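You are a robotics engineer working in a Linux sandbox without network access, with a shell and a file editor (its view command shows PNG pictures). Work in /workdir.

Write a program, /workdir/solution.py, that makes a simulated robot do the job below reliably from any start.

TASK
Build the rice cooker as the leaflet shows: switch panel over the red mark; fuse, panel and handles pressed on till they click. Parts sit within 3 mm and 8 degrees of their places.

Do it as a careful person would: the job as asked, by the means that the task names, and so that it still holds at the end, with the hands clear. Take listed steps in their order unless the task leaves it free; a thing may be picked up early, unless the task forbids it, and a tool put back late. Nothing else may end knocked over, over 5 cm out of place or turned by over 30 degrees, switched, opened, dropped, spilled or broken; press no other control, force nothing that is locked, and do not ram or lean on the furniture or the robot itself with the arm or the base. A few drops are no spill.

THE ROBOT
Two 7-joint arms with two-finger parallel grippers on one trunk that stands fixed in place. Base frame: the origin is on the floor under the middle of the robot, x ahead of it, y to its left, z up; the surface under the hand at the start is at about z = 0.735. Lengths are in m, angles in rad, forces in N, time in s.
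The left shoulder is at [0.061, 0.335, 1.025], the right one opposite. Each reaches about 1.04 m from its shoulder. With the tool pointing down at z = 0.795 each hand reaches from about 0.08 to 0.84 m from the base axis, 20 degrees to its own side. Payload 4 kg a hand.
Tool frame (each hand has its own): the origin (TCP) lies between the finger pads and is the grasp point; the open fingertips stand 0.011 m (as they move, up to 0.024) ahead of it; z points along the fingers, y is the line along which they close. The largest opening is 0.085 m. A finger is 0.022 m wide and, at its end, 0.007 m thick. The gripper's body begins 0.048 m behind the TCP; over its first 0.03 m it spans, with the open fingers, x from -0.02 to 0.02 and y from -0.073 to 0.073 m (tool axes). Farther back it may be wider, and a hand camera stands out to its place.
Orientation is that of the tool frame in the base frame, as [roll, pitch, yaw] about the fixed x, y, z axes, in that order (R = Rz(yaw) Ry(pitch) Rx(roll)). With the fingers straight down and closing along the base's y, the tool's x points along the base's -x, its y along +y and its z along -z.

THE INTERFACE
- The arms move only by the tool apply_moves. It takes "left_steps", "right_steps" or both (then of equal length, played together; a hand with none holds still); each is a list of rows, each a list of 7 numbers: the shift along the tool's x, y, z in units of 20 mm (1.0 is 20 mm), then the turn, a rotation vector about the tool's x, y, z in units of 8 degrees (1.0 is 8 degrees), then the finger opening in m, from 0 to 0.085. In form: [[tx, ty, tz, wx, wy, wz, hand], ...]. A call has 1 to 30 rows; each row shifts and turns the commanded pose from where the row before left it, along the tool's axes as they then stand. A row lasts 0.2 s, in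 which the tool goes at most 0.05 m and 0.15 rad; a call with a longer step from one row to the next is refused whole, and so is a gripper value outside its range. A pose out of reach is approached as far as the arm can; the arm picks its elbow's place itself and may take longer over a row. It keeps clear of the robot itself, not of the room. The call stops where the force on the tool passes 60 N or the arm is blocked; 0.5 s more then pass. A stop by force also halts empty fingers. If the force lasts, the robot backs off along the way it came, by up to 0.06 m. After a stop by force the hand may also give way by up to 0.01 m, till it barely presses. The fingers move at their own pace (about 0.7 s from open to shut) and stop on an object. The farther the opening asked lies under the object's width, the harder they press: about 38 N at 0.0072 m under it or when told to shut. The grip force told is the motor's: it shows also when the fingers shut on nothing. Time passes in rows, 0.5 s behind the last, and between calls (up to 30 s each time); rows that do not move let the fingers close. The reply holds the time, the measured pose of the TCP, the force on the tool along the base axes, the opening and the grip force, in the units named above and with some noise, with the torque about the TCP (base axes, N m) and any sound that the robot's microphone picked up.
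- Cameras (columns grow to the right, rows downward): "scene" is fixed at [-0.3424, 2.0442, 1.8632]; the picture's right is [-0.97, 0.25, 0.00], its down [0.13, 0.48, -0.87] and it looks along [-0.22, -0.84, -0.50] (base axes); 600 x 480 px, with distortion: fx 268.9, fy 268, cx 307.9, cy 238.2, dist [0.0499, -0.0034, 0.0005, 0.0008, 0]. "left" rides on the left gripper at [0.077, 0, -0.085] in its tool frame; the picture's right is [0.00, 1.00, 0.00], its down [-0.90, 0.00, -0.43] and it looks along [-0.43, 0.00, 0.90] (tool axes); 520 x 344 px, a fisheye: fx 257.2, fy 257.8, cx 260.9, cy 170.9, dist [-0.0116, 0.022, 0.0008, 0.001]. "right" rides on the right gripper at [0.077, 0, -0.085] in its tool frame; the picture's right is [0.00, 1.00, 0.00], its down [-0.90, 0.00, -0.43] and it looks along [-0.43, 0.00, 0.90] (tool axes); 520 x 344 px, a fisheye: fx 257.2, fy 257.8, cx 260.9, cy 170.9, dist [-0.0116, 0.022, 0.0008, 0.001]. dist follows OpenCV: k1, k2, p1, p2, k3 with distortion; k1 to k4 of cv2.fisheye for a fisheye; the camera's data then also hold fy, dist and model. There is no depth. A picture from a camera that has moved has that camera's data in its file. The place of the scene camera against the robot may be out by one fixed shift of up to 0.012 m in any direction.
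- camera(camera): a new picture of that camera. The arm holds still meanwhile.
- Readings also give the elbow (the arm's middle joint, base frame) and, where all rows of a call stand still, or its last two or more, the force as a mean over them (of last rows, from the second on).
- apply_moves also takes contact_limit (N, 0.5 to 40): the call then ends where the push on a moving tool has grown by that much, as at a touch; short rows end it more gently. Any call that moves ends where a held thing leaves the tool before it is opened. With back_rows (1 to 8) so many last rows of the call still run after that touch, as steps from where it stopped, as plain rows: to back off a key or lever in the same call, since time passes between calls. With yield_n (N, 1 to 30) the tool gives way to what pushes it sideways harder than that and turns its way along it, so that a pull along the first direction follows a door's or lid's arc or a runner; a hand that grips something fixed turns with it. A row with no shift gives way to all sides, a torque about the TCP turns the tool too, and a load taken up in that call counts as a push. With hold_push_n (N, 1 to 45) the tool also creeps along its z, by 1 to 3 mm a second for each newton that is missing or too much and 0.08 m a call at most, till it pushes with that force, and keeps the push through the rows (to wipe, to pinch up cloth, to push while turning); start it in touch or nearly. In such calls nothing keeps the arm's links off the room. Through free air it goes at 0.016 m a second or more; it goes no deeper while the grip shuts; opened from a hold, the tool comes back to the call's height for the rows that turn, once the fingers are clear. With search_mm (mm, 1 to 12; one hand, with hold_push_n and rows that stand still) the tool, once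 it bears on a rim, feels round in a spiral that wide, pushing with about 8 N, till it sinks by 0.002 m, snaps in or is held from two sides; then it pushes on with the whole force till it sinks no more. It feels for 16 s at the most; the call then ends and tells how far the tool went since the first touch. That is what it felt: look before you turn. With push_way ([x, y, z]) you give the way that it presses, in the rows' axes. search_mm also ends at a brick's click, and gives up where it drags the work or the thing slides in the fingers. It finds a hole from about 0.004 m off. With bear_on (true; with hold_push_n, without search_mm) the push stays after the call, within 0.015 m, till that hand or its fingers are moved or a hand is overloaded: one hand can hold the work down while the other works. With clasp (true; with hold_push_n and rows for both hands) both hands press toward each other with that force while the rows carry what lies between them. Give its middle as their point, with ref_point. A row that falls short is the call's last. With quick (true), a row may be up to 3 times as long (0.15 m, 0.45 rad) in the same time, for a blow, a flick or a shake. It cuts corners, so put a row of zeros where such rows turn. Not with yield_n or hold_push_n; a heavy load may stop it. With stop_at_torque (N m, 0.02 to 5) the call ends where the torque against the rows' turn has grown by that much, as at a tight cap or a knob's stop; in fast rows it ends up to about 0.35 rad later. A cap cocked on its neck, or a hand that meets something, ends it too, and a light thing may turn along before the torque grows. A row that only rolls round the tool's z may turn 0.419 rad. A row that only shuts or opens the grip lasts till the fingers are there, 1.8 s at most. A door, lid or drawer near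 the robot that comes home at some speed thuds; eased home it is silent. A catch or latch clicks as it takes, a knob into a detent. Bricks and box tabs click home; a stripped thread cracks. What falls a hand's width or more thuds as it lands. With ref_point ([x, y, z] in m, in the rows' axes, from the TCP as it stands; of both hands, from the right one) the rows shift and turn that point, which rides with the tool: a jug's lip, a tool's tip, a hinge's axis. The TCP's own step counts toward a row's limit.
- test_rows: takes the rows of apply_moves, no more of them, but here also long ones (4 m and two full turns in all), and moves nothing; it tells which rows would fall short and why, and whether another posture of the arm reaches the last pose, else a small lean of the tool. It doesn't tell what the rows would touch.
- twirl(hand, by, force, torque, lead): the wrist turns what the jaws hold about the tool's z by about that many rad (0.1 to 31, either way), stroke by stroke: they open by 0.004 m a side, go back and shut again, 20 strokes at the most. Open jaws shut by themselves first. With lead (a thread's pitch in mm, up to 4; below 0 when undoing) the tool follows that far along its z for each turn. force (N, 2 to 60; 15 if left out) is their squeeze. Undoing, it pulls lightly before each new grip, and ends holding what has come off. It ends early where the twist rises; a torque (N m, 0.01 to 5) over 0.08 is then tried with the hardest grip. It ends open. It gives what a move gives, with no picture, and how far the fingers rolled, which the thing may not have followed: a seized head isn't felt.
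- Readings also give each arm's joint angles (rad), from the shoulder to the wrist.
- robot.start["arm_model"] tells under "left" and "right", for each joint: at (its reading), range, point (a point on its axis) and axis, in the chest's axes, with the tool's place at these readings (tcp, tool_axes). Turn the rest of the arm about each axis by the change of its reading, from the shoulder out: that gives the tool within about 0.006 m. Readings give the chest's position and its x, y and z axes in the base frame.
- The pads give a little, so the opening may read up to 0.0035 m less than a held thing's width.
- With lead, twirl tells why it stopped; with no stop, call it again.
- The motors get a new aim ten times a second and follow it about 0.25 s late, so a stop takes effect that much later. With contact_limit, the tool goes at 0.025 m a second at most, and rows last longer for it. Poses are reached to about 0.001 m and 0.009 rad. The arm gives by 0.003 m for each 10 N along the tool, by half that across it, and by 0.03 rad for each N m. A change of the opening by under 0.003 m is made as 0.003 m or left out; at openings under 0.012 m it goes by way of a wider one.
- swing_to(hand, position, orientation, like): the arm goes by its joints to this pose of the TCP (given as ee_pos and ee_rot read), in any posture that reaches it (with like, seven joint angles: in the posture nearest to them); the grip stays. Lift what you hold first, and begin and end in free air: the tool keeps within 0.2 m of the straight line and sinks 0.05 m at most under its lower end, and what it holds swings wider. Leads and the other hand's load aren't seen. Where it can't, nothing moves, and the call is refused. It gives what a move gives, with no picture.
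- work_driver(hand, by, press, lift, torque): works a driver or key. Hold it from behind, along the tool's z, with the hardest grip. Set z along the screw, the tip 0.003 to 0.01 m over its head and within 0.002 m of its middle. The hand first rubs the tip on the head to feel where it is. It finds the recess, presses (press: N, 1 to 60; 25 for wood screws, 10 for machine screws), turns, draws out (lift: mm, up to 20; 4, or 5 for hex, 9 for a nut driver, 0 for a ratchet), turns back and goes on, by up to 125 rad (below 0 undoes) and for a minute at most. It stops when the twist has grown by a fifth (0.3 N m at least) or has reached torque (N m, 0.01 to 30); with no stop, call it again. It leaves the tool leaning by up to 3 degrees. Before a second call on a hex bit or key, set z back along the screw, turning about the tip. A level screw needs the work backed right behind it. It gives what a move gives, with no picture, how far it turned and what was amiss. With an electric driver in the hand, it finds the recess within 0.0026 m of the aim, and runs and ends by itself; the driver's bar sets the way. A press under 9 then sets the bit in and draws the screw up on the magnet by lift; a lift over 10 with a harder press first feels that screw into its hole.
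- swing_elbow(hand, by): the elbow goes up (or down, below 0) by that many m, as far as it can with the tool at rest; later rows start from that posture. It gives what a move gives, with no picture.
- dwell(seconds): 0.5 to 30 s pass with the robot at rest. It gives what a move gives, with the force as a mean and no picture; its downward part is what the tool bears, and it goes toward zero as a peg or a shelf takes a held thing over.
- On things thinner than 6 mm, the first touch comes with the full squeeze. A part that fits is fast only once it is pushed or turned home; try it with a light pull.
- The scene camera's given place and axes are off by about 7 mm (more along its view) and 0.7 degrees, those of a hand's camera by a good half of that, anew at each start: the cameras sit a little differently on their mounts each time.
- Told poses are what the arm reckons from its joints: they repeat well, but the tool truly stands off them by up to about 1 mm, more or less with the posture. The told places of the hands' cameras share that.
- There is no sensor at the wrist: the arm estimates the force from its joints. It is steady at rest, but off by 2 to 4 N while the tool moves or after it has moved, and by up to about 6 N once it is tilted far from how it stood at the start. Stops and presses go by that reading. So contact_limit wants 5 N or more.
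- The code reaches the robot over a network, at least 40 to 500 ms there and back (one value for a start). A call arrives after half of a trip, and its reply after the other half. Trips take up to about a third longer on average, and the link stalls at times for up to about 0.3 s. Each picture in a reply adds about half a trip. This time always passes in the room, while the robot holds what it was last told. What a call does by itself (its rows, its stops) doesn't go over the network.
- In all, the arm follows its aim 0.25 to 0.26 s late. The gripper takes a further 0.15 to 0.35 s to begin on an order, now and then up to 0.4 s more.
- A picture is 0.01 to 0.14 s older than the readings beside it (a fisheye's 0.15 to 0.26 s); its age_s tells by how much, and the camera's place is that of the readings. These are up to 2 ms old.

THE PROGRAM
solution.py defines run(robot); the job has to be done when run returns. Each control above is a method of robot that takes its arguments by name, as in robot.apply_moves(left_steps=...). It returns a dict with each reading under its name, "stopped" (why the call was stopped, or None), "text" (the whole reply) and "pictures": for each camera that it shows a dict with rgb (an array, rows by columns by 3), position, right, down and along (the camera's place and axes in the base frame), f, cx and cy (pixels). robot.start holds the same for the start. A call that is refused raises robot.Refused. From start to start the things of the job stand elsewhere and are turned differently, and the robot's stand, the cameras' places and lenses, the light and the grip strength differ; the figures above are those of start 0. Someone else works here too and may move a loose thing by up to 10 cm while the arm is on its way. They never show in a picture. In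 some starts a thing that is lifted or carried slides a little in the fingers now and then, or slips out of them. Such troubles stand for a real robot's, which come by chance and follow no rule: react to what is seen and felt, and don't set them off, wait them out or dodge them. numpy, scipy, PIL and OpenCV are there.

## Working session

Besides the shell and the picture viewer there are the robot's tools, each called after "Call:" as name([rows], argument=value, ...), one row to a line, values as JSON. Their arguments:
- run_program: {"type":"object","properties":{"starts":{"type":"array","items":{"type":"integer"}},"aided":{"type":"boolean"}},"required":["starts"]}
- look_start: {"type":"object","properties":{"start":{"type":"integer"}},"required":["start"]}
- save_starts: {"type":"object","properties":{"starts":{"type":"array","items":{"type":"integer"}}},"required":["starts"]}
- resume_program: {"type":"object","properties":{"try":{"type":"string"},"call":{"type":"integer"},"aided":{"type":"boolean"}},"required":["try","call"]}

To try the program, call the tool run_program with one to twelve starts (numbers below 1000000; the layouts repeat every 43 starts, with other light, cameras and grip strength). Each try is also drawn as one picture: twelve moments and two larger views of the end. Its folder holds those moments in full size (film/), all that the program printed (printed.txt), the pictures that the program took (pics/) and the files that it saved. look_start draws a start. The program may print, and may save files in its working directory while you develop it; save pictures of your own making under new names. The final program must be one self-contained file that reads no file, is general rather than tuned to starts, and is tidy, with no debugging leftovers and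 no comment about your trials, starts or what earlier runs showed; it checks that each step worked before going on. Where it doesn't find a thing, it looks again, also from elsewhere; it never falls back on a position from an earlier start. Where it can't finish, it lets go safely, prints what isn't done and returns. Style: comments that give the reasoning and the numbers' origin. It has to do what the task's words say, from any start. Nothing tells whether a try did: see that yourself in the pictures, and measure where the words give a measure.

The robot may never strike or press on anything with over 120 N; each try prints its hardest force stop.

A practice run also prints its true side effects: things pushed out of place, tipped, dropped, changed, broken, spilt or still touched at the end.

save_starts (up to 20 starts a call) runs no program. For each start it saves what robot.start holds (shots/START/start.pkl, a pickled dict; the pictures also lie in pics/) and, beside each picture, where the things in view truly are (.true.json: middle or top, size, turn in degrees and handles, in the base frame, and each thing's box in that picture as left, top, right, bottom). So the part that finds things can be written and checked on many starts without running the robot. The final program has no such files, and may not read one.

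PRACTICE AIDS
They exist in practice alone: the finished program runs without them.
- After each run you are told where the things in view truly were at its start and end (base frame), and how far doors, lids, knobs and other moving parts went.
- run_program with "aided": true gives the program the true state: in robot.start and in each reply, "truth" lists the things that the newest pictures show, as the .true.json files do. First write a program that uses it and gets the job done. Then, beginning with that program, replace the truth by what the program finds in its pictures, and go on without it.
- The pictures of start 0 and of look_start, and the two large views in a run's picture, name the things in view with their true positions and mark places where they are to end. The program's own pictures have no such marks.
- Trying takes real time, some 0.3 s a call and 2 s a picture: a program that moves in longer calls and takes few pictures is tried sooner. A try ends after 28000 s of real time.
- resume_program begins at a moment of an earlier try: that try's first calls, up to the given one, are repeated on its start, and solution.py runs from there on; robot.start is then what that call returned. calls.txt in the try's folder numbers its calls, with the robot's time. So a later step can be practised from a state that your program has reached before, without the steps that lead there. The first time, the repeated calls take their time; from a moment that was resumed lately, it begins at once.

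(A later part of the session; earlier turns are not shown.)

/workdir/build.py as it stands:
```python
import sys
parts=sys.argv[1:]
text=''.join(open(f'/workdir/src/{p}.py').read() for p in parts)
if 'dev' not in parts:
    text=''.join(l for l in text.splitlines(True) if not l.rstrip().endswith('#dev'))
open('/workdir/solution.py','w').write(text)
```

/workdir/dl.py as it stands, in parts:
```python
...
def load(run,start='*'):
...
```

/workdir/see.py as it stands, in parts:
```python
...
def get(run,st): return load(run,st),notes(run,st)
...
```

```bash
cd /workdir && python - <<'EOF'
import pickle,numpy as np
L=pickle.load(open('runs/058_start395/log.pkl','rb'))
for c in range(671,len(L)):
    n,k,r=L[c]
    rows=k.get('right_steps') or []
    pot=[(t['centre'],t['tilt']) for t in r.get('truth') or [] if t['name']=='inner pot']
    print(c,n,len(rows),rows[-1][-1] if rows else '',{a:b for a,b in k.items() if 'steps' not in a},r.get('right_ee_pos'),r.get('right_opening'),r.get('right_ft_force'),(r.get('stopped') or '')[:60],r.get('heard',''),pot if n=='camera' else '')
print(L[681][2]['text'][:900])
EOF
ls runs/058_start395/film; python see.py 58:395:673 58:395:678
```

```text
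671 apply_moves 2 0.00040000000000000105 {} [0.6654, -0.3589, 0.83] 0.0081 [-2.2, -1.1, -1.3]   
672 apply_moves 8 0.00040000000000000105 {} [0.6649, -0.3589, 0.8503] 0.0081 [-1.3, -0.3, -2.3]   
673 camera 0  {'camera': 'right'} None None None   [([0.739, -0.36, 0.785], 5)]
674 apply_moves 4 0.00040000000000000105 {} [0.6637, -0.3592, 0.9848] 0.0067 [-1.0, -1.4, -4.4]   
675 apply_moves 6 0.00040000000000000105 {} [0.5897, -0.1011, 0.9857] 0.0067 [-3.3, -1.6, -2.0]   
676 apply_moves 1 0.00040000000000000105 {} [0.59, -0.1011, 0.9772] 0.0067 [-4.4, 0.4, 2.5]   
677 apply_moves 3 0.00040000000000000105 {} [0.5908, -0.1021, 0.9736] 0.0073 [-3.7, 0.2, 1.7]   
678 camera 0  {'camera': 'right'} None None None   [([0.661, -0.122, 0.9], 22)]
679 apply_moves 6 0.00040000000000000105 {} [0.6592, -0.3604, 0.9702] 0.0027 [-1.2, 0.4, -3.9]   
680 dwell 0  {'seconds': 2} [0.6604, -0.3605, 0.9709] 0.0032 [-0.3, -0.8, -2.6]   
681 apply_moves 3 0.00040000000000000105 {} [0.6778, -0.3606, 0.9216] 0.0032 [-1.7, -0.6, 1.5] stopped in row 3 (right hand): the arm was blocked; the comm  
682 apply_moves 1 0.00040000000000000105 {} [0.6769, -0.3581, 0.9217] 0.0032 [-1.5, -0.5, -0.7] stopped in row 1 (right hand): the arm was blocked; the comm  
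683 apply_moves 1 0.00040000000000000105 {} [0.6781, -0.3592, 0.9214] 0.0032 [-2.7, 0.3, -0.1] stopped in row 1 (right hand): the arm was blocked; the comm  
684 apply_moves 1 0.00040000000000000105 {} [0.6777, -0.3576, 0.9214] 0.0032 [-1.0, -0.4, 0.8] stopped in row 1 (right hand): the arm was blocked; the comm  
685 apply_moves 1 0.00040000000000000105 {} [0.6774, -0.3587, 0.9217] 0.0032 [-1.0, -0.7, -1.0] stopped in row 1 (right hand): the arm was blocked; the comm  
686 apply_moves 1 0.00040000000000000105 {} [0.6772, -0.3583, 0.9217] 0.0032 [-1.3, -0.8, -0.4] stopped in row 1 (right hand): the arm was blocked; the comm  
687 apply_moves 1 0.00040000000000000105 {} [0.6783, -0.3581, 0.9214] 0.0032 [-1.6, 1.5, 0.6] stopped in row 1 (right hand): the arm was blocked; the comm  
688 apply_moves 1 0.00040000000000000105 {} [0.6771, -0.3574, 0.9219] 0.0032 [0.1, 0.7, 1.9] stopped in row 1 (right hand): the arm was blocked; the comm  
689 apply_moves 1 0.00040000000000000105 {} [0.6782, -0.3593, 0.9216] 0.0032 [-0.7, 1.9, 0.2] stopped in row 1 (right hand): the arm was blocked; the comm  
690 apply_moves 30 0.00040000000000000105 {'contact_limit': 6} [0.6789, -0.3586, 0.9214] 0.0032 [-1.2, 0.7, -0.5] stopped in row 5 (right hand): the force on the tool changed  
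691 apply_moves 2 0.014199999999999999 {} [0.6786, -0.3582, 0.9225] 0.014 [-0.9, 0.1, 0.1]   
692 apply_moves 8 0.014199999999999999 {} [0.6598, -0.3589, 0.9618] 0.014 [-2.0, 2.1, -2.2]   
693 apply_moves 2 0.085 {} [0.6599, -0.3589, 0.9617] 0.0853 [-2.0, 2.1, -2.2]   
694 apply_moves 26 0.085 {} [0.4448, -0.3556, 0.9036] 0.0853 [-0.9, 0.5, -1.8]   
time_s: 1398.5
left_ee_pos: [0.4701, 0.415, 0.9043]
left_ee_rot: [3.142, 0.002, 1.565]
left_ft_force: [-0.1, 1.4, -0.3]
left_torque: [-0.2, 0.24, 0.12]
left_opening: 0.0848
left_grip_force: 0.1
left_joint angles: [0.023, 0.428, 0.318, 1.826, -0.166, 0.913, -1.194]
left_elbow: [0.2368, 0.3321, 1.407]
right_ee_pos: [0.6778, -0.3606, 0.9216]
right_ee_rot: [2.733, 0.019, 1.564]
right_ft_force: [-1.7, -0.6, 1.5]
right_torque: [-0.15, -0.19, 0.12]
right_opening: 0.0032
right_grip_force: 34.8
right_joint angles: [-0.079, 0.585, -0.042, 1.562, 0.045, 0.588, 1.583]
right_elbow: [0.291, -0.3539, 1.3759]
right joints allow a turn about the tool's z of: [5.585, -2.269]
chest position: [-0.0002, -0.0001, 1.0251]
chest axes: [[1.0, 0.0, 0.0001], [0.0, 1.0, 0.0], [-0.0001, 0.0, 1.0]]
stops so far: 1
stopped in row 3 (right hand): the arm was blocked; the commanded pose is now the measured one
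00_0s.png
01_44s.png
02_113s.png
03_164s.png
04_242s.png
05_338s.png
06_427s.png
07_613s.png
08_844s.png
09_1046s.png
10_1226s.png
11_1426s.png
```

View /workdir/runs/058_start395/film.png

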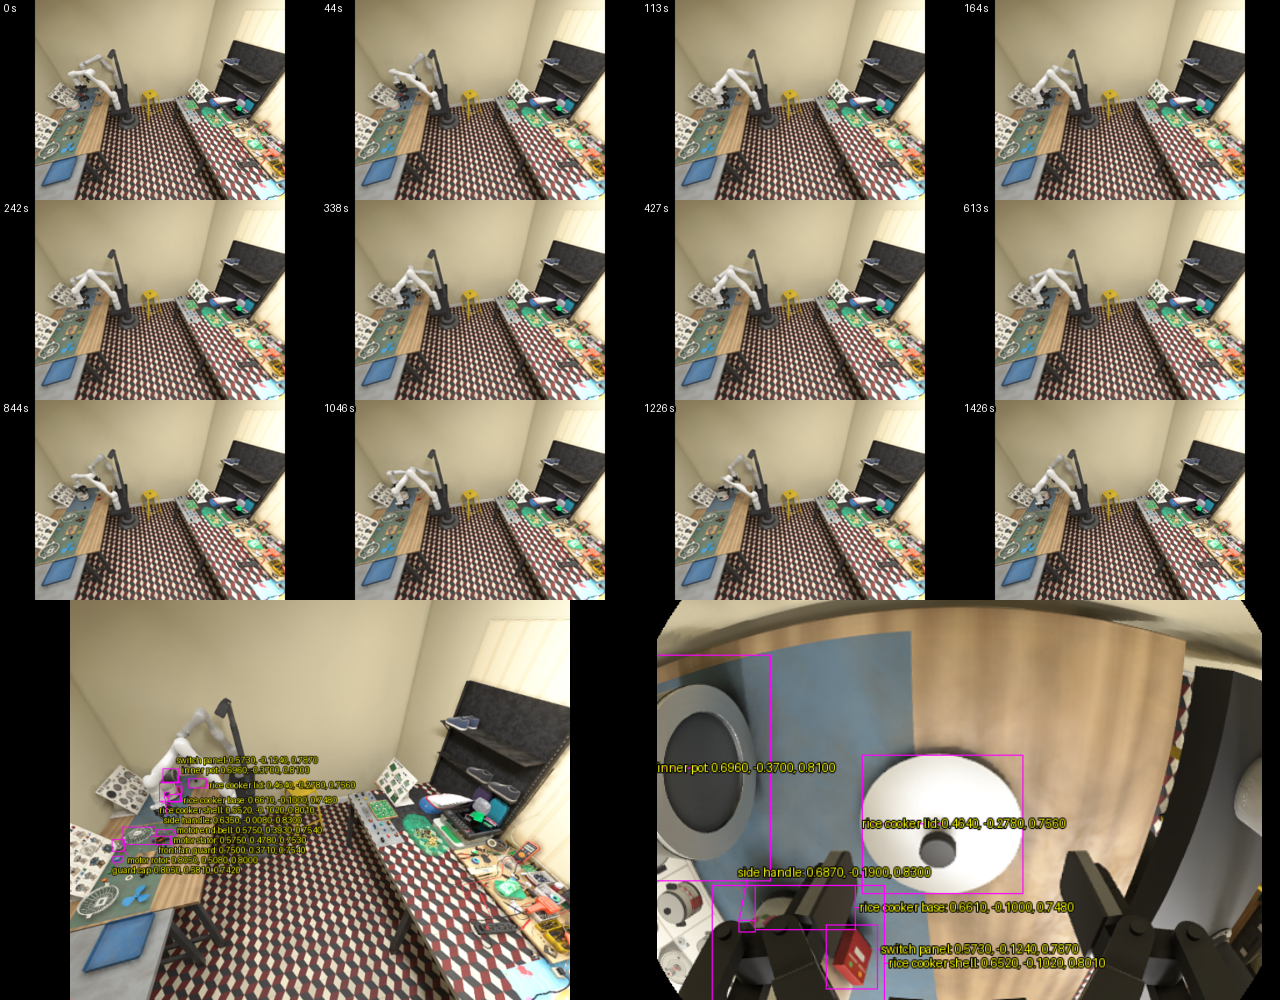

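```bash
cd /workdir && ls src && wc -l src/*.py && cat ed.py && cat b.sh final.sh
```

```text
dev.py
p0_head.py
p1_shapes.py
p2_vision.py
p2b_find.py
p3_arm.py
p4_plan.py
p5_job.py
x.py
   158 src/dev.py
    83 src/p0_head.py
   404 src/p1_shapes.py
   253 src/p2_vision.py
   306 src/p2b_find.py
   229 src/p3_arm.py
   428 src/p4_plan.py
   749 src/p5_job.py
    14 src/x.py
  2624 total
def sub(path, old, new, count=1):
    s=open(path).read()
    assert s.count(old)>=1, (path, old[:60])
    assert count!=1 or s.count(old)==1, (path, old[:60], s.count(old))
    open(path,'w').write(s.replace(old,new))
def between(path, start, end, new):
    s=open(path).read(); a=s.index(start); b=s.index(end,a)
    open(path,'w').write(s[:a]+new+s[b:])
P0,P1,P2,P2B,P3,P4,P5=[f'/workdir/src/{n}.py' for n in 'p0_head p1_shapes p2_vision p2b_find p3_arm p4_plan p5_job'.split()]
cd /workdir && python build.py p0_head p1_shapes p2_vision p2b_find p3_arm p4_plan p5_job dev "$@" && python -m py_compile solution.py
cd /workdir && python build.py p0_head p1_shapes p2_vision p2b_find p3_arm p4_plan p5_job && python -m py_compile solution.py
```

```bash
cd /workdir && sed -n 1,420p src/p5_job.py
```

```text
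# ---------------------------------------------------------------- the job

class Step:
    """A part's seat in the frame of its host, from how far above it is lined up, and how far it
    has to slide down by itself because the fingers cannot follow (all in mm)."""

    def __init__(self, kind, host, x=0, y=0, z=0, degrees=0, hover=28, drop=0, clicks=False):
        self.kind, self.host, self.clicks = kind, host, clicks
        self.seat = frame(np.array([x, y, z]) * MM, turn(degrees * DEG * Z))
        self.hover, self.drop = hover * MM, drop * MM


# The order of the leaflet.
STEPS = [
    *[Step(POST, BASE, *pin, 8) for pin in PIN_CIRCLE],
    Step(FUSE, BASE, *SOCKET, 8, clicks=True),
    Step(LEVER, BASE, z=8, hover=32),
    Step(SPRING, BASE, z=16),
    Step(PLATE, BASE, z=19.7),
    Step(SENSOR, BASE, z=28, drop=5),
    SHELL_STEP := Step(SHELL, BASE, z=16, hover=40),
    *[Step(HANDLE, SHELL, side * SIDE_BLADE, 0, SIDE_LEDGE + 2.3, 90, clicks=True) for side in (1, -1)],
    Step(PANEL, SHELL, 0, -FRONT_BLADE, FRONT_LEDGE + 2, hover=32, clicks=True),
    Step(POT, SHELL, z=23, hover=85, drop=12),
    Step(LID, SHELL, z=105, hover=45),
]

# Where the right hand looks from (x and y from the mat's middle in mm, heading in degrees);
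# the left hand does so in mirror image. Every part shows in three or more pictures of a round.
LOOKOUTS = [[(-140, -195, 90), (10, 5, 90), (-70, -45, 180), (10, -175, 270)],
            [(-200, -100, 140), (-40, -230, 170), (70, -90, 225), (-150, -20, 250)]]
GIVE = 0.9 * MM                               # of the pads, while they press a part on something
SIDEWAYS = 1 * MM                             # what arm, pads and shell give together for a newton
HOME = 4.2 * MM     # the arm backs off a touch by up to 3 mm; the shallowest seat is 6 mm deep
# Where a part is tried if it stays on the rim of its seat: along the tool's x and y, nearest
# first, in three rounds. The seats have 0.5 mm of play or more, so a grid of 0.9 mm finds them.
GRID = sorted((0.9 * MM * np.array([x, y]) for x in range(-3, 4) for y in range(-2, 3)
               if x * x + 2 * y * y < 10), key=np.linalg.norm)
TRIALS = [GRID[:1], GRID[:9], GRID[9:]]
# The task allows 3 mm. The errors of plate, shell, pot and lid add up, so each gets a quarter.
SEATED, CENTRED = 2.6 * MM, 0.75 * MM
NEAR = 9 * MM                                 # a part that is nearer to its seat may be in it
HOST_DOUBT = np.r_[2 * MM, 2 * MM, 0, 0, 0, 1 * DEG]      # of the pose of the base or the shell
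UNDERSIZE = 1.2 * MM                          # so much too far away the base seems to a true arm
TRIES = 10                                    # mishaps for each step; a slip may count as two


def nearest_seat(thing, step, host):
    """Of the poses in which the thing sits right, the one nearest to its own; in the host's frame."""
    return min((step.seat @ alike for alike in step.kind.alike),
               key=lambda seat: apart(host.pose @ seat, thing.pose)[1])


class Job:
    """Both hands, what they know of the bench, and the work on it."""

    def __init__(self, robot):
        self.left, self.right = self.hands = [Hand(robot, side) for side in ("left", "right")]
        self.bench = Bench(self.hands)
        self.planner, self.around = Planner(self.bench), self.bench.around
        self.rounds = 0                                   # of pictures of the whole bench
        self.troubles, self.seatings = Counter(), Counter()       # for each step
        self.handled = set()                              # the kinds that a hand has had hold of

    def all(self, kind):
        return [thing for thing in self.bench.things if thing.kind is kind]

    def the(self, kind):
        if not self.all(kind):
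            raise Trouble(f"the {kind.name} is not in sight")
        return self.all(kind)[0]

    def steps_left(self):
        return [step for step in STEPS if not any(thing.step is step for thing in self.bench.things)]

    # ------------------------------------------------------------ getting about

    def travel(self, hand, goal, feeling=False):
        """The hand never stands just where the plan had it, so the margins may have to shrink.
        Near a joint's limit the robot can still help itself with its elbow."""
        for spare, berth in ((SPARE, WIDE_BERTH), (0.05, 12 * MM), (-0.3, 6 * MM)):
            way = self.bench.way(hand, hand.aim, hand.angles, goal, max(hand.asked, hand.opening),
                                 hand.load, hand.hold, spare, berth)
            if way:
                break
            hand.lift_elbow(20 * MM)
        else:
            raise Trouble(f"the {hand.side} hand has no clear way")
        for leg in way[0]:
            hand.play(leg, feeling)

    def park(self, hand):
        if apart(hand.aim, self.bench.home(hand))[0] > 10 * MM:
            self.travel(hand, self.bench.home(hand))

    def use(self, hand):
        """Only one hand is over the work at a time."""
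        self.park(self.left if hand is self.right else self.right)

    def limber(self, hand):
        """Bring an empty arm into its best posture. A twisted one is swung back high before the
        trunk and far from the wall, because the tool may stray by 0.2 m meanwhile."""
        if np.any(hand.plain_posture() != hand.angles):
            self.use(hand)
            high = frame(hand.chain.shoulder * (1, 0.4, 1) + 0.36 * X, hand.aim[:3, :3])
            hand.ease_to(hand.chain.drawn_in(raised(hand.aim, high[2, 3] - hand.aim[2, 3])), PACE)
            hand.ease_to(high, PACE)
            hand.untwist()
            print("  limber", np.round(hand.angles, 2))  #dev
        hand.lift_elbow()

    def approach(self, hand, goal, opening):
        """Bring an empty hand down to the goal, after a look from above, and take a picture.
        It feels its way down, since someone may have put something there unseen."""
        self.use(hand)
        hand.asked = opening
        self.travel(hand, hand.chain.drawn_in(raised(goal, max(BENCH_Z + OVER_ALL - goal[2, 3], 0))))
        self.check_loose_things(hand.look())
        self.travel(hand, goal, feeling=True)
        hand.ease_to(goal)
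        return hand.look()

    # ------------------------------------------------------------ looking over the bench

    def find_bench(self):
        """The blue mat tells where the work lies; the hands rise until they see enough of it."""
        for _ in range(3):
            mat = find_mat([hand.shot for hand in self.hands])
            if mat is not None:
                return self.bench.furnish(mat)
            for hand in self.hands:
                hand.ease_to(hand.chain.drawn_in(raised(hand.aim, 60 * MM)))
                hand.look()
        raise Trouble("the work mat is not in sight")

    def look_around(self):
        shots = []
        self.limber(self.left)
        for hand, side in ((self.right, 1), (self.left, -1)):
            self.use(hand)
            hand.asked = OPEN
            for x, y, heading in LOOKOUTS[self.rounds % len(LOOKOUTS)]:
                self.limber(hand)
                self.travel(hand, hand.chain.drawn_in(self.bench.above(x, side * y, 240, side * heading)))
                shots.append(hand.look())
        self.rounds += 1
        return shots

    def take_stock(self):
        """Look over the whole bench: forget what is no longer in its place, find what is missing.
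        While something stays missing, more pictures are taken from elsewhere."""
        bench = self.bench
        if not bench.furniture:
            self.find_bench()
        shots = [hand.look() if self.rounds else hand.shot for hand in self.hands]
        for enough in (CERTAIN, CONVINCING):
            shots += self.look_around()
            if not bench.things:
                pads = [find_pads(hand.eye, shots) for hand in self.hands]
                for kind in LARGE:
                    bench.things += candidates(kind, 1, bench.corners, BENCH_Z, shots, self.around(None))
                calibrate(bench.things, shots, bench.furniture, pads)
                mat = find_mat(shots)
                bench.furnish(bench.mat if mat is None else mat)
            bench.things = [thing for thing in bench.things if self.still_there(thing, shots)]
            for kind in COUNTS:
                if len(self.all(kind)) < COUNTS[kind]:
                    self.search(kind, shots, enough)
            if len(bench.things) == sum(COUNTS.values()):
                return

    def still_there(self, thing, shots):
        """What is built so far stays in the model. Its outermost part tells where it stands."""
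        shots, others = nearest(shots, thing, 5), self.around(thing)
        if not (thing.host or any(other.host is thing for other in others)):
            fit = settle(thing, shots, others, 3 * MM, 3 * DEG)
            print("   still", thing.kind.name, np.round(fit, 2))  #dev
            return fit.share > CERTAIN
        if thing.kind is (SHELL if any(shell.host for shell in self.all(SHELL)) else BASE):
            before, swings = thing.pose, np.arange(-18, 19, 3) * DEG
            # A knock shifts it by a little; someone else may move it by up to 100 mm.
            for shifts in (np.linspace(-36, 36, 41) * MM, np.linspace(-108, 108, 81) * MM):
                fit = refit(thing, shots, others, HOST_DOUBT, {0: shifts, 1: shifts, 5: swings})
                if fit.share > CONVINCING:
                    break
            note("still", thing, fit, before, shots[0])  #dev
            if thing.host:                                # it has taken the base along
                after, thing.pose = thing.pose, before
                thing.host.pose = after @ inverse(before) @ thing.host.pose
        return True

    def landings(self, kind, shots):
        """Where a part may have come to lie if it was dropped over the work."""
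        step, others = self.steps_left()[0], self.around(None)
        for other in others:
            corners = [other.middle[:2] - 0.1, other.middle[:2] + 0.1]
            if kind in LARGE and kind is step.kind and other.kind is step.host:
                yield from candidates(kind, 2, corners, (other.pose @ step.seat)[2, 3], shots, [])
            elif kind not in LARGE and other.kind in FLOORS:
                floor = other.pose[2, 3] + FLOORS[other.kind]
                yield from candidates(kind, 2, corners, floor, shots, others)

    def search(self, kind, shots, enough):
        """Find the missing parts of this kind: those that fit best, if they fit well enough."""
        others, step, dropped = self.around(None), self.steps_left()[0], kind in self.handled
        # A few more candidates are fitted than parts are missing, and yet more at a second look.
        count = COUNTS[kind] - len(self.all(kind)) + (1 if kind in LARGE else 7 if self.rounds > 1 else 2)
        found = list(candidates(kind, count, self.bench.corners, BENCH_Z, shots, others))
        if dropped and kind is LEVER:                     # on its edge, it looks much the same from afar
            found += [Thing(kind, resting(kind, *flat.middle[:2], 0, flat.pose[:3, :3] @ ON_EDGE))
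                      for flat in found]
        found += self.landings(kind, shots) if dropped else []
        if dropped and kind in LARGE and enough < CERTAIN:            # so slow that it comes last
            found += leaning(kind, 5, self.bench.corners, shots, others)
        seated = [Thing(kind, host.pose @ step.seat) for host in self.all(step.host)
                  if dropped and kind is step.kind]
        shares = {thing: fit_found(thing, shots, others, dropped) for thing in found + seated}
        print("  search", kind.name, [(round(float(shares[t]), 2), *np.round(t.middle / MM).astype(int).tolist(), round(np.arccos(np.clip(t.pose[2, 2], -1, 1)) / DEG)) for t in sorted(shares, key=shares.get)[:-5:-1]]) if self.rounds > 1 else 0  #dev
        for thing in sorted(shares, key=shares.get, reverse=True):
            # What lies in or on the work overlaps it in the model, so it needs the better proof.
            if any(collide(thing, other) for other in self.bench.things):
                proven = ((thing in seated or kind in LARGE) and shares[thing] > CERTAIN
                          and has_colour(thing, shots, others)
                          and not only_look_alike(thing, shots, others))
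            else:
                proven = shares[thing] > (CERTAIN if thing in seated else enough)
            if proven and len(self.all(kind)) < COUNTS[kind]:
                self.bench.things.append(thing)
                found_note(thing, shares[thing])  #dev

    def check_loose_things(self, shot):
        """Someone may have moved a part into the hand's way; it is then missing from its place."""
        seen = []  #dev
        for thing in self.bench.things:
            # Only what is near enough and in plain sight can be judged from one picture.
            near = np.linalg.norm(thing.middle - shot.place) < 0.25 + 2 * thing.kind.reach
            in_sight = shot.shows(carry(thing.pose, thing.kind.core), self.around(thing)).mean()
            if not thing.host and near and in_sight > (0.4 if thing.kind in LARGE else 0.9):
                with supposing(thing, thing.pose):
                    fit = refine([thing], [shot], self.around(thing), ON_BENCH / 2)
                seen.append(f"{thing.kind.name.split()[-1]} {fit.share:.2f}/{fit.count}")  #dev
                if fit.count > 30 and fit.share < CONVINCING / 2:
                    raise Trouble(f"the {thing.kind.name} is not where it was")
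        print("  check", ", ".join(x for x in seen if float(x.split()[1][:4]) < 0.6), f"({len(seen)})")  #dev

    # ------------------------------------------------------------ looking closely

    def look_at(self, thing, normal):
        """A picture of a small thing's face with this normal, as close and as square as can be;
        or None. The hand stands beside the line of sight."""
        points = carry(thing.pose, thing.kind.skin)
        points = points[points @ normal > (points @ normal).max() - 2 * MM]
        views = [(unit(np.r_[polar(1, bearing), slope]), bearing * DEG, distance * MM + thing.kind.reach)
                 for bearing in range(0, 360, 20) for slope in (0.85, 1.4)
                 for distance in (115, 145, 180, 230)]
        hands = sorted(self.hands, key=lambda hand: np.linalg.norm(hand.aim[:3, 3] - thing.middle))
        for out, bearing, distance in sorted(views, key=lambda view: -view[0] @ normal / view[2]):
            for hand, twist, lean in itertools.product(hands, (45, -45, 85, -85), (15, 0)):
                axes = tool_axes(bearing + twist * DEG, lean * DEG * unit(np.cross(Z, out)))
                tool = frame(thing.middle + distance * out - axes @ CAMERA, axes)
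                if (out @ normal > 0.45 and hand.chain.leeway(tool) > 0
                        and hand.imagine(tool).shows(points, self.around(thing)).mean() > 0.95
                        and self.bench.gap(hand, [tool], hand_balls(OPEN)) > 10 * MM
                        and self.bench.way(hand, hand.aim, hand.angles, tool, OPEN)):
                    return self.approach(hand, tool, OPEN)
        return None

    def look_down(self, thing, heading, hands=None):
        """A picture from above with all of a large thing's rim in it; or None."""
        for hand, aside in itertools.product(hands or (self.right, self.left), (0, 30, -30, 60, -60)):
            axes = tool_axes((heading + aside) * DEG)
            tool = frame(carry(thing.pose, thing.kind.high * Z) + axes @ (-20 * MM, 0, -90 * MM), axes)
            if hand.chain.leeway(tool) > 0 and self.bench.way(hand, hand.aim, hand.angles, tool, OPEN):
                return self.approach(hand, tool, OPEN)
        return None

    def gauge(self, hand, base):
        """An arm may stand up to 3 mm higher or lower than it reads, which would spoil every close
        fit. The size of the base in a picture from above tells the height to about 0.4 mm."""
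        shot = None if hand.gauged else self.look_down(base, 90, [hand])
        if shot:
            with supposing(base, base.pose):
                fit = refit(base, [shot], self.around(base), np.r_[[3 * MM] * 3, 0, 0, 2 * DEG],
                            dict.fromkeys(range(3), np.linspace(-6, 6, 9) * MM))
                droop = base.pose[2, 3] - BENCH_Z + UNDERSIZE
            print("  gauge", hand.side, round(droop / MM, 1), np.round(fit, 2))  #dev
            hand.gauged = fit.share > CERTAIN
            if hand.gauged and abs(droop) > MM:
                hand.correct_height(droop)

    def read_faces(self, thing):
        """Look at a block from the sides that may bear its marks until it is clear how it lies.
        If it stays unclear, the likelier pose stands."""
        normals = [side * thing.pose[:3, :3] @ mark.normal for mark in thing.kind.marks for side in (1, -1)]
        sightings = []
        for normal in sorted(normals, key=lambda normal: (abs(normal[2]) > 0.5, normal[0])):
            shot = None if thing.faces_known else self.look_at(thing, normal)
            if shot:
                self.locate(thing, shot)
                sightings.append((shot, thing.middle))
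                thing.faces_known = read_faces(thing, sightings, self.around(thing)) > 0.5
                print("  faces", thing.faces_known, faces_truth(thing))  #dev

    def locate(self, thing, shot):
        """Fit a loose thing to a close picture."""
        before, others = thing.pose, self.around(thing)
        fit = settle(thing, [shot], others, 8 * MM, 8 * DEG)
        if apart(thing.pose, before)[0] > 5 * MM:         # the best fit may lie farther on
            fit = settle(thing, [shot], others, 12 * MM, 20 * DEG)
        note("loose", thing, fit, before, shot)  #dev
        if fit.count < PLENTY / 2:                        # a neighbour hides it
            thing.pose = before
        elif not borne_out(thing, fit, [shot], others):
            thing.pose = before
            raise Trouble(f"the {thing.kind.name} is not where it was")

    def refit_host(self, host, shot, screens=()):
        """Fit the part that takes the next one; it slides easily on the mat."""
        before, shifts = host.pose, np.linspace(-12, 12, 21) * MM
        fit = refit(host, [shot], [*self.around(host), *screens], HOST_DOUBT,
                    {0: shifts, 1: shifts, 5: np.linspace(-6, 6, 9) * DEG})
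        note("host", host, fit, before, shot)  #dev
        # With few samples, it takes three in four to rule out chance.
        if fit.share < (CONVINCING if fit.count > PLENTY else 0.75) or fit.count < PLENTY / 2:
            host.pose = before
            if fit.count > PLENTY:                        # else the load hides it
                raise Trouble(f"the {host.kind.name} is not where it was")

    def refit_load(self, hand, shot):
        """A large or long load may have swung or slid in its grip. A small one is mostly hidden
        by the fingers, but they centre it."""
        thing, axes = hand.load, shot.tool[:3, :3]
        before = thing.pose = shot.tool @ hand.hold
        if thing.kind not in LARGE + [PANEL]:
            note("load", thing, refine([thing], [shot], self.around(thing), np.r_[0, 0.7 * MM, 0, 0, 0, 0.7 * DEG], axes, reaches=(3, 2, 1.5)), before, shot, axes)  #dev
            thing.pose = before  #dev
            return
        spans = {2: np.arange(-2, 11) * MM, 4: np.arange(-9, 10, 3) * DEG,
                 5: [0] if thing.kind.round else np.arange(-10, 11, 2) * DEG}
        doubt = np.r_[1.5 * MM, 1 * MM, 1.5 * MM, 2 * DEG, 2 * DEG, 1 * DEG]
        fit = refit(thing, [shot], self.around(thing), doubt, spans, axes)
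        if fit.share < CERTAIN:                           # a wide swing about the fingertips
            thing.pose, swings = before, np.arange(-16, 17, 2) * DEG
            fit = refit(thing, [shot], self.around(thing), doubt, {2: spans[2], 3: swings, 4: swings[::2]},
                        axes, carry(shot.tool, tip_ahead(hand.width) * Z))
        note("load", thing, fit, before, shot, axes)  #dev
        if fit.share < CONVINCING or fit.count < PLENTY / 2:
            thing.pose = before
            if fit.count >= PLENTY / 2:                   # else the fingers hide it
                raise Trouble(f"the {thing.kind.name} is not in the fingers as it was taken")
        hand.hold = inverse(shot.tool) @ thing.pose

    def slide(self, hand, shot):
        """How far the load seems to have slid down between the pads; 1 mm is within the error."""
        thing, held = hand.load, shot.tool @ hand.hold
        with supposing(thing, held):
            sweep(thing, [shot], self.around(thing), {2: np.arange(0, -thing.kind.bite - MM / 2, -MM)})
            print("  slide", round((held[2, 3] - thing.pose[2, 3]) / MM))  #dev
            length = held[2, 3] - thing.pose[2, 3]
        return length if length > 1.5 * MM else 0

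    def sits(self, thing, host, seat, shot):
        """Whether the picture shows the thing in its seat. Seen at a slant, a part that has stayed
        too high seems shifted as well. Once it has been felt to go home three times, a poor fit
        is put down to the light."""
        self.refit_host(host, shot)
        thing.pose = host.pose @ seat
        doubt = np.r_[2 * MM, 2 * MM, 0, 0, 0, 0 if thing.kind.round else 3 * DEG]
        shifts, swings = np.linspace(-6, 6, 11) * MM, np.linspace(-15, 15, 13) * DEG
        fit = refit(thing, [shot], self.around(thing), doubt,
                    {0: shifts, 1: shifts, 5: [0] if thing.kind.round else swings})
        note("seat", thing, fit, host.pose @ seat, shot)  #dev
        off, twist = apart(thing.pose, host.pose @ seat)
        if only_look_alike(thing, [shot], self.around(thing)):
            thing.faces_known = False
            return False
        seen = fit.share > (CERTAIN if self.seatings[self.steps_left()[0]] < 3 else CONVINCING)
        if thing.kind is SPRING:
            seen = fit.share > CONVINCING and on_its_pin(thing, shot)
        return seen and off < SEATED and twist < 5 * DEG

    # ------------------------------------------------------------ taking and giving

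    def take(self, move):
        """Look, grip and lift. The fingers are asked 8 mm too far, which gives their full force."""
        thing, hand, grip = move.thing, move.hand, move.grip
        self.locate(thing, self.approach(hand, raised(thing.pose @ grip.pose, HOVER), grip.opening))
        pick = thing.pose @ grip.pose
        if self.bench.gap(hand, [pick], hand_balls(grip.opening), thing) < -2 * MM:
            raise Trouble(f"the {thing.kind.name} lies too near its neighbour for this grip")
        hand.ease_to(raised(pick, 30 * MM))
        hand.sink_to(pick[2, 3], 3 * MM)
        if hand.pose[2, 3] > pick[2, 3] + 3.5 * MM:       # nearer, they have only grazed the bench
            raise Trouble(f"the fingers met something over the {thing.kind.name}")
        hand.grip(grip.width - 8 * MM)
        hand.width, hand.origin = grip.width, thing.pose
        if not hand.holds():
            raise Trouble(f"the fingers did not close on the {thing.kind.name}")
        self.handled.add(thing.kind)
        thing.faces_known = not thing.kind.marks          # wherever it ends, they are read anew
        hand.load, hand.hold = thing, inverse(hand.pose) @ raised(thing.pose, GIVE)
        hand.hold[1, 3] -= (hand.hold @ grip.pose)[1, 3]  # the fingers have centred it
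        hand.ease_to(raised(pick, 20 * MM), 4 * MM)
        self.refit_load(hand, hand.look())

    def let_go(self, hand):
        """The fingers open just enough, and fully only once they are clear of everything."""
        thing, hand.load = hand.load, None
        hand.grip(hand.opening + thing.kind.release)
        closing = hand.aim[:3, 1]                         # the fingers rise along their pads
        hand.ease_to(frame(HOVER * unit(Z - closing * closing[2])) @ hand.aim)
        if self.bench.gap(hand, [hand.aim], hand_balls(OPEN), thing) > 5 * MM:
            hand.grip(OPEN)

    def lower(self, hand, goal):
        """Lower the load slowly, so that the parts' chamfers have time to guide it.
        Returns how far it stays above the goal."""
        height = (goal @ inverse(hand.hold))[2, 3]
```

```bash
cd /workdir && sed -n 420,749p src/p5_job.py
```

```text
        height = (goal @ inverse(hand.hold))[2, 3]
        hand.sink_to(height - GIVE, 1.1 * MM)
        print("  lower", round((hand.pose[2, 3] - height) / MM, 1), bool(hand.stopped))  #dev
        return hand.pose[2, 3] - height

    def set_down(self, hand, goal):
        thing = hand.load
        self.travel(hand, raised(goal @ inverse(hand.hold), HOVER))
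        hand.play([hand.aim] * 2)
        self.refit_load(hand, hand.look())
        hand.ease_to(raised(goal @ inverse(hand.hold), 14 * MM))
        self.lower(hand, goal)
        self.let_go(hand)
        if np.abs(goal[2, :3]).max() < np.cos(20 * DEG):
            self.bench.things.remove(thing)
            raise Trouble(f"the {thing.kind.name} had to be toppled")
        thing.pose = goal
        self.locate(thing, hand.look())

    def shift(self, move):
        """Carry a part to another place on the bench."""
        tell(move, False)  #dev
        self.take(move)
        self.set_down(move.hand, move.goal)

    def push_clear(self, thing):
        """Push a part that no grip gets at into the open. It turns on the way, so it has to be
        looked for afterwards."""
        hand, poses = self.planner.push(thing) or (None, None)
        if hand:
            print("  push clear", hand.side, np.round(poses[0][:3, 3] / MM), np.round(poses[-1][:3, 3] / MM), np.round(heading_and_lean(poses[0])[1] / DEG))  #dev
            self.approach(hand, poses[0] @ frame(-BACK * Z), 0)
            with suppress(Trouble):
                hand.ease_to(poses[0])
                hand.play(poses, feeling=True)
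            hand.ease_to(hand.aim @ frame(-BACK * Z))

    def insert(self, hand, step, host, seat):
        """Line the load up over its seat and lower it until it is home. The chamfers are too
        blunt to guide a gripped part, so where it stays on the rim it is lifted and tried aside."""
        def over_seat(height):
            return raised(host.pose @ seat @ inverse(hand.hold), step.drop + height)

        # The panel comes down 3 mm from the shell: if it had swung, its foot would catch the rim.
        if step.kind is PANEL:
            self.travel(hand, hand.chain.drawn_in(over_seat(SHELL.high[2] + WIDE_BERTH)))
            hand.play([hand.aim] * 2)
            self.refit_load(hand, hand.look())
        self.travel(hand, over_seat(step.hover))
        hand.clicked = False
        for trials in TRIALS:
            hand.ease_to(over_seat(step.hover))
            shot = hand.look()
            self.refit_load(hand, shot)
            self.refit_host(host, shot)
            slide = 0 if trials is TRIALS[0] else self.slide(hand, shot)
            height = step.hover - 4 * MM
            for trial in trials:
                hand.ease_to(frame(hand.aim[:3, :2] @ trial * (1, 1, 0)) @ over_seat(height))
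                left = self.lower(hand, raised(host.pose @ seat, step.drop))
                if left < HOME + slide or hand.clicked:
                    print("  trial", np.round(trial / MM, 1)) if trials is not TRIALS[0] else 0  #dev
                    return
                height = left + 3 * MM
                hand.ease_to(raised(hand.aim, 3 * MM), 3 * MM)
            hand.ease_to(raised(hand.aim, 7 * MM), 3 * MM)
        raise Trouble(f"the {step.kind.name} does not go into its seat")

    def press_home(self, hand, host):
        """Press ever harder until it clicks; such catches take up to 30 N. The ledges overhang the
        base, so there the push leans inward by 0.3 of its force, or the cooker would tip."""
        start, inward = hand.aim, unit((host.middle - hand.load.middle) * (1, 1, 0)) * (host.kind is SHELL)
        for force in (14, 18, 22, 27, 32, 38):
            if not hand.clicked:
                hand.push(force, frame(0.3 * force * SIDEWAYS * inward) @ start)
                print("  push", force, hand.clicked)  #dev
        hand.push(TOUCH, start)
        if not hand.clicked:
            raise Trouble(f"the {hand.load.kind.name} does not click")

    def seat(self, move, step, host):
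        """Carry a part to its seat. Returns whether it is done; pot and lid still need centring."""
        tell(move, True)  #dev
        thing, hand = move.thing, move.hand
        seat = inverse(host.pose) @ raised(move.goal, -step.drop)
        if host.kind is SHELL:                            # once in the hand, the part hides its seat
            above = raised(move.goal @ move.grip.pose, HOVER)
            self.refit_host(host, self.approach(hand, above, move.grip.opening))
        self.take(move)
        self.insert(hand, step, host, seat)
        self.seatings[step] += 1
        if step.clicks:
            self.press_home(hand, host)
        self.let_go(hand)
        thing.pose = host.pose @ seat
        if step.clicks:
            return True
        return self.sits(thing, host, seat, hand.look()) and step.kind not in (POT, LID)

    def shove(self, thing, way, length):
        """Push a seated thing this far with the side of the shut fingers, if a hand gets there.
        On the far side of the work it may have to lean, fingertips outward, to reach."""
        def start():
            # Leaning over the knob, the fingers meet its upper edge first.
            early = (thing.kind.high[2] - height) * np.tan(lean) if radius < 0 else 0
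            axes = tool_axes(heading, lean * np.sign(radius) * np.cross(way, Z))
            tip = thing.pose[:3, 3] + (radius - PAD - early - run_up) * way + height * Z
            return frame(tip - tip_ahead(0) * axes[:, 2], axes)

        (radius, height), run_up, along = SHOVES[thing.kind], 6 * MM, np.arctan2(way[1], way[0])
        for lean, heading, hand in itertools.product((0, 8 * DEG, 16 * DEG), (along, along + np.pi),
                                                     (self.right, self.left)):
            if self.planner.visit(hand, hand.aim, hand.angles, start(), HOVER, 0) is not None:
                shot = self.approach(hand, raised(start(), HOVER), 0)
                with suppress(Trouble):                   # a tipped shell fits badly from so near
                    self.refit_host(thing, shot)
                hand.ease_to(raised(start(), HOVER))
                hand.sink_to(start()[2, 3], 3 * MM)
                if not hand.stopped:
                    hand.ease_to(frame((run_up + length) * way) @ start(), 1.5 * MM)
                    hand.ease_to(start())
                hand.ease_to(raised(start(), HOVER))
                print("  shove", hand.side, round(lean / DEG))  #dev
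                return True
        return False

    def offset(self, thing, guide):
        """The level way from the thing's axis to the guide's. It is taken from two opposite
        sides, so that the errors of the camera and of the model's heights cancel."""
        ways = []
        for heading in (90, -90):
            shot = self.look_down(thing, heading)
            if shot:
                self.refit_host(thing, shot)
                self.refit_host(guide, shot, [Thing(brim, other.pose) for kind, brim in BRIMS.items()
                                              for other in self.all(kind)])
                ways.append((guide.pose - thing.pose)[:3, 3] * (1, 1, 0))
        if not ways:
            raise Trouble(f"the {thing.kind.name} cannot be seen from above")
        print("  centre", thing.kind.name, *np.round(np.array(ways)[:, :2] / MM, 1), np.round(np.mean(ways, axis=0)[:2] / MM, 1))  #dev
        return np.mean(ways, axis=0)

    def centre(self, thing, guide, allowed=CENTRED):
        """Push a thing that has play in its seat onto the guide's axis. Returns how far it stays off."""
        off, lost = self.offset(thing, guide), 0.5 * MM   # so much of a push goes into the arm's give
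        for _ in range(6):
            way, length = unit(off), np.linalg.norm(off)
            if length < allowed or not self.shove(thing, way, length + lost):
                break
            off = self.offset(thing, guide)
            lost = np.clip(lost + 0.6 * off @ way, -MM, 2.5 * MM)
        return np.linalg.norm(off)

    # ------------------------------------------------------------ the steps

    def turn_base(self):
        """With the red mark on the far side, the panel's seat is out of reach. The base is then
        lifted by its middle pin and turned by as little as will do, or else taken to a free spot."""
        def handy(pose):
            # The base may yet slide by some millimetres while the parts go in.
            with self.bench.without(self.bench.besides(shell)):
                with supposing(shell, frame(8 * MM * X) @ pose @ SHELL_STEP.seat):
                    return all(planner.within_reach(Thing(step.kind, shell.pose), shell.pose @ step.seat,
                                                    step.kind.release)
                               for step in STEPS if step.host is SHELL and step.clicks)

        base, shell, planner = self.the(BASE), self.the(SHELL), self.planner
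        if handy(base.pose):
            return
        turned = (base.pose @ spin(angle * DEG) for angle in sorted(range(-160, 181, 20), key=abs))
        moves = [planner.moves(base, [goal]) for goal in itertools.islice(filter(handy, turned), 3)]
        for move in itertools.chain(*moves, planner.set_downs(base, np.eye(3))):
            if handy(move.goal):
                return self.shift(move)

    def uncover(self, thing):
        """The plate or the pot has fallen on the work, and is laid aside. The plate may have knocked
        a tall part askew, so these count as loose until they have been seen in their seats again."""
        move = next(self.planner.set_downs(thing, levelled(thing.pose)), None)
        if move:
            self.shift(move)
            for part in self.all(POST) + self.all(SPRING) if thing.kind is PLATE else []:
                part.join(None, None, part.pose)
        return bool(move)

    def pluck(self, step, host):
        """A small round part that sits askew on its seat fits no model. So the fingers close there
        from wide apart, and lay on the bench what they get; the bare pins are under 10 mm wide."""
        thing = Thing(step.kind, raised(host.pose @ step.seat, step.drop + 3 * MM))
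        self.bench.things = self.bench.besides(*(other for other in self.all(step.kind) if not other.host))
        move = next(self.planner.set_downs(thing, np.eye(3)), None)
        if move:
            hand, pick = move.hand, thing.pose @ move.grip.pose
            self.approach(hand, raised(pick, HOVER), move.grip.opening + 14 * MM)
            hand.sink_to(pick[2, 3], 3 * MM)
            hand.grip(3 * MM)
            print("  pluck", hand.opening)  #dev
            if hand.opening > 10.5 * MM:
                self.bench.things.append(thing)
                hand.load, hand.hold = thing, inverse(move.grip.pose)
                hand.width, hand.origin = hand.opening, move.goal
                hand.ease_to(raised(pick, 20 * MM), 4 * MM)
                self.set_down(hand, move.goal)
        raise Trouble(f"the {step.kind.name} was not upright in its seat")

    def make_way_for_shell(self, seat):
        """The shell in its seat may bar the way to a handle or the panel: fetch those forward now."""
        for thing in self.all(HANDLE) + self.all(PANEL):
            self.read_faces(thing)
            for _ in range(3):
                with supposing(self.the(SHELL), seat):
                    if self.planner.liftable(thing, ROOMY):
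                        break
                move = (next(self.planner.set_downs(thing, levelled(thing.pose)), None)
                        or self.planner.clearing(thing, lambda: self.planner.liftable(thing)))
                if move:
                    self.shift(move)

    def mount(self, step):
        """Do one step of the leaflet, with the nearest part of its kind."""
        host = self.the(step.host)
        if step.kind is POST:
            self.turn_base()
            for hand in self.hands:
                self.gauge(hand, host)
        if step.kind is SHELL:
            self.make_way_for_shell(host.pose @ step.seat)
        seat = host.pose @ step.seat
        thing = min((thing for thing in self.all(step.kind) if not thing.host),
                    key=lambda thing: apart(thing.pose, seat)[0], default=None)
        if (step.kind in self.handled & {POST, SPRING, SENSOR} and self.troubles[step] in (2, 4)
                and (thing is None or apart(thing.pose, seat)[0] < 2 * NEAR)):
            self.pluck(step, host)
        if thing is None:
            raise Trouble(f"the {step.kind.name} is not in sight")
        if step.kind in (PLATE, POT) and collide(thing, host) and apart(thing.pose, seat)[0] > NEAR:
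            if self.uncover(thing):
                return
        if step.host is SHELL and step.kind is not LID and apart(thing.pose, seat)[0] > NEAR:
            # Pressing may have tipped the shell onto the base's lip; a push toward the middle
            # drops it back. The last and finest look is taken before the pot hides the plate.
            snapshot(self, step)  #dev
            self.centre(host, self.the(PLATE), CENTRED if step.kind is POT else SEATED)
        for _ in range(8):
            snapshot(self, step)  #dev
            if self.advance(thing, step, host):
                return thing.join(host, step, host.pose @ nearest_seat(thing, step, host))
        raise Trouble(f"the {thing.kind.name} cannot be brought into position")

    def advance(self, thing, step, host):
        """Do the next thing that brings a part to its seat. Returns whether it is there."""
        for hand in self.hands:
            self.limber(hand)
        self.read_faces(thing)
        seat = nearest_seat(thing, step, host)
        off, twist = apart(thing.pose, host.pose @ seat)
        if off < NEAR and twist < 8 * DEG and abs(thing.pose[2, 2]) > np.cos(3 * DEG) and not step.clicks:
            if step.kind in (POT, LID):
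                return self.centre(thing, host) < SEATED
            # A second opinion, from elsewhere.
            shot = self.look_down(thing, 90) if step.kind in LARGE else self.look_at(thing, Z)
            if shot and self.sits(thing, host, seat, shot):
                return True
        seats = [raised(host.pose @ step.seat @ alike, step.drop) for alike in step.kind.alike]
        move = self.planner.next_move(thing, seats, step.hover)
        if move is None:
            self.push_clear(thing)
            raise Trouble(f"no grip could bring the {thing.kind.name} to its seat")
        if any(move.goal is seat for seat in seats):
            return self.seat(move, step, host)
        self.shift(move)
        return False

    def stand_clear(self, hand):
        """After a mishap: put back what the hand still holds, let go, and rise straight up."""
        thing, shut_on_something = hand.load, hand.opening > hand.asked + 2.5 * MM
        if thing and shut_on_something:
            put, hand.width = hand.origin @ inverse(hand.hold), hand.opening
            self.travel(hand, raised(put, HOVER))
            hand.sink_to(put[2, 3] - 3 * MM, 2 * MM)
            self.let_go(hand)
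            thing.pose = hand.origin
        elif thing:
            self.bench.things = self.bench.apart_from(thing)
            hand.load = None
        elif shut_on_something:
            hand.grip(hand.opening + 6 * MM)
        if hand.aim[2, 3] < BENCH_Z + OVER_ALL:
            hand.ease_to(hand.chain.drawn_in(raised(hand.aim, HOVER)))

    def build(self, mishaps):
        """Work through the leaflet. After a mishap the bench is looked over anew."""
        sure = bool(self.bench.things)
        while self.steps_left() and self.troubles[self.steps_left()[0]] < TRIES:
            step = self.steps_left()[0]
            try:
                if not sure:
                    for hand in self.hands:
                        self.stand_clear(hand)
                    self.take_stock()
                    sure = True
                else:
                    self.mount(step)
                    # The shell overhangs the base and hides what it comes down on.
                    sure = SHELL_STEP not in self.steps_left()[:1]
            except mishaps as mishap:
                print(f"{mishap}; looking again")
                self.troubles[step] += 1
                sure = False

    def withdraw(self, mishaps):
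        """Leave the work with empty hands, well clear of it."""
        for hand in self.hands:
            with suppress(*mishaps):
                self.stand_clear(hand)
            if hand.load:                                 # no way back: set it down right here
                with suppress(*mishaps):
                    hand.sink_to(BENCH_Z, 2 * MM)
                    self.let_go(hand)
        for hand in sorted(self.hands, key=lambda hand: -hand.aim[2, 3]) if self.bench.furniture else []:
            with suppress(*mishaps):
                self.park(hand)


def run(robot):
    job, mishaps = Job(robot), (Trouble, robot.Refused)
    job.build(mishaps)
    job.withdraw(mishaps)
    left = [step.kind.name for step in job.steps_left()]
    print("Not mounted: " + ", ".join(left) if left else "The rice cooker is built.")
```

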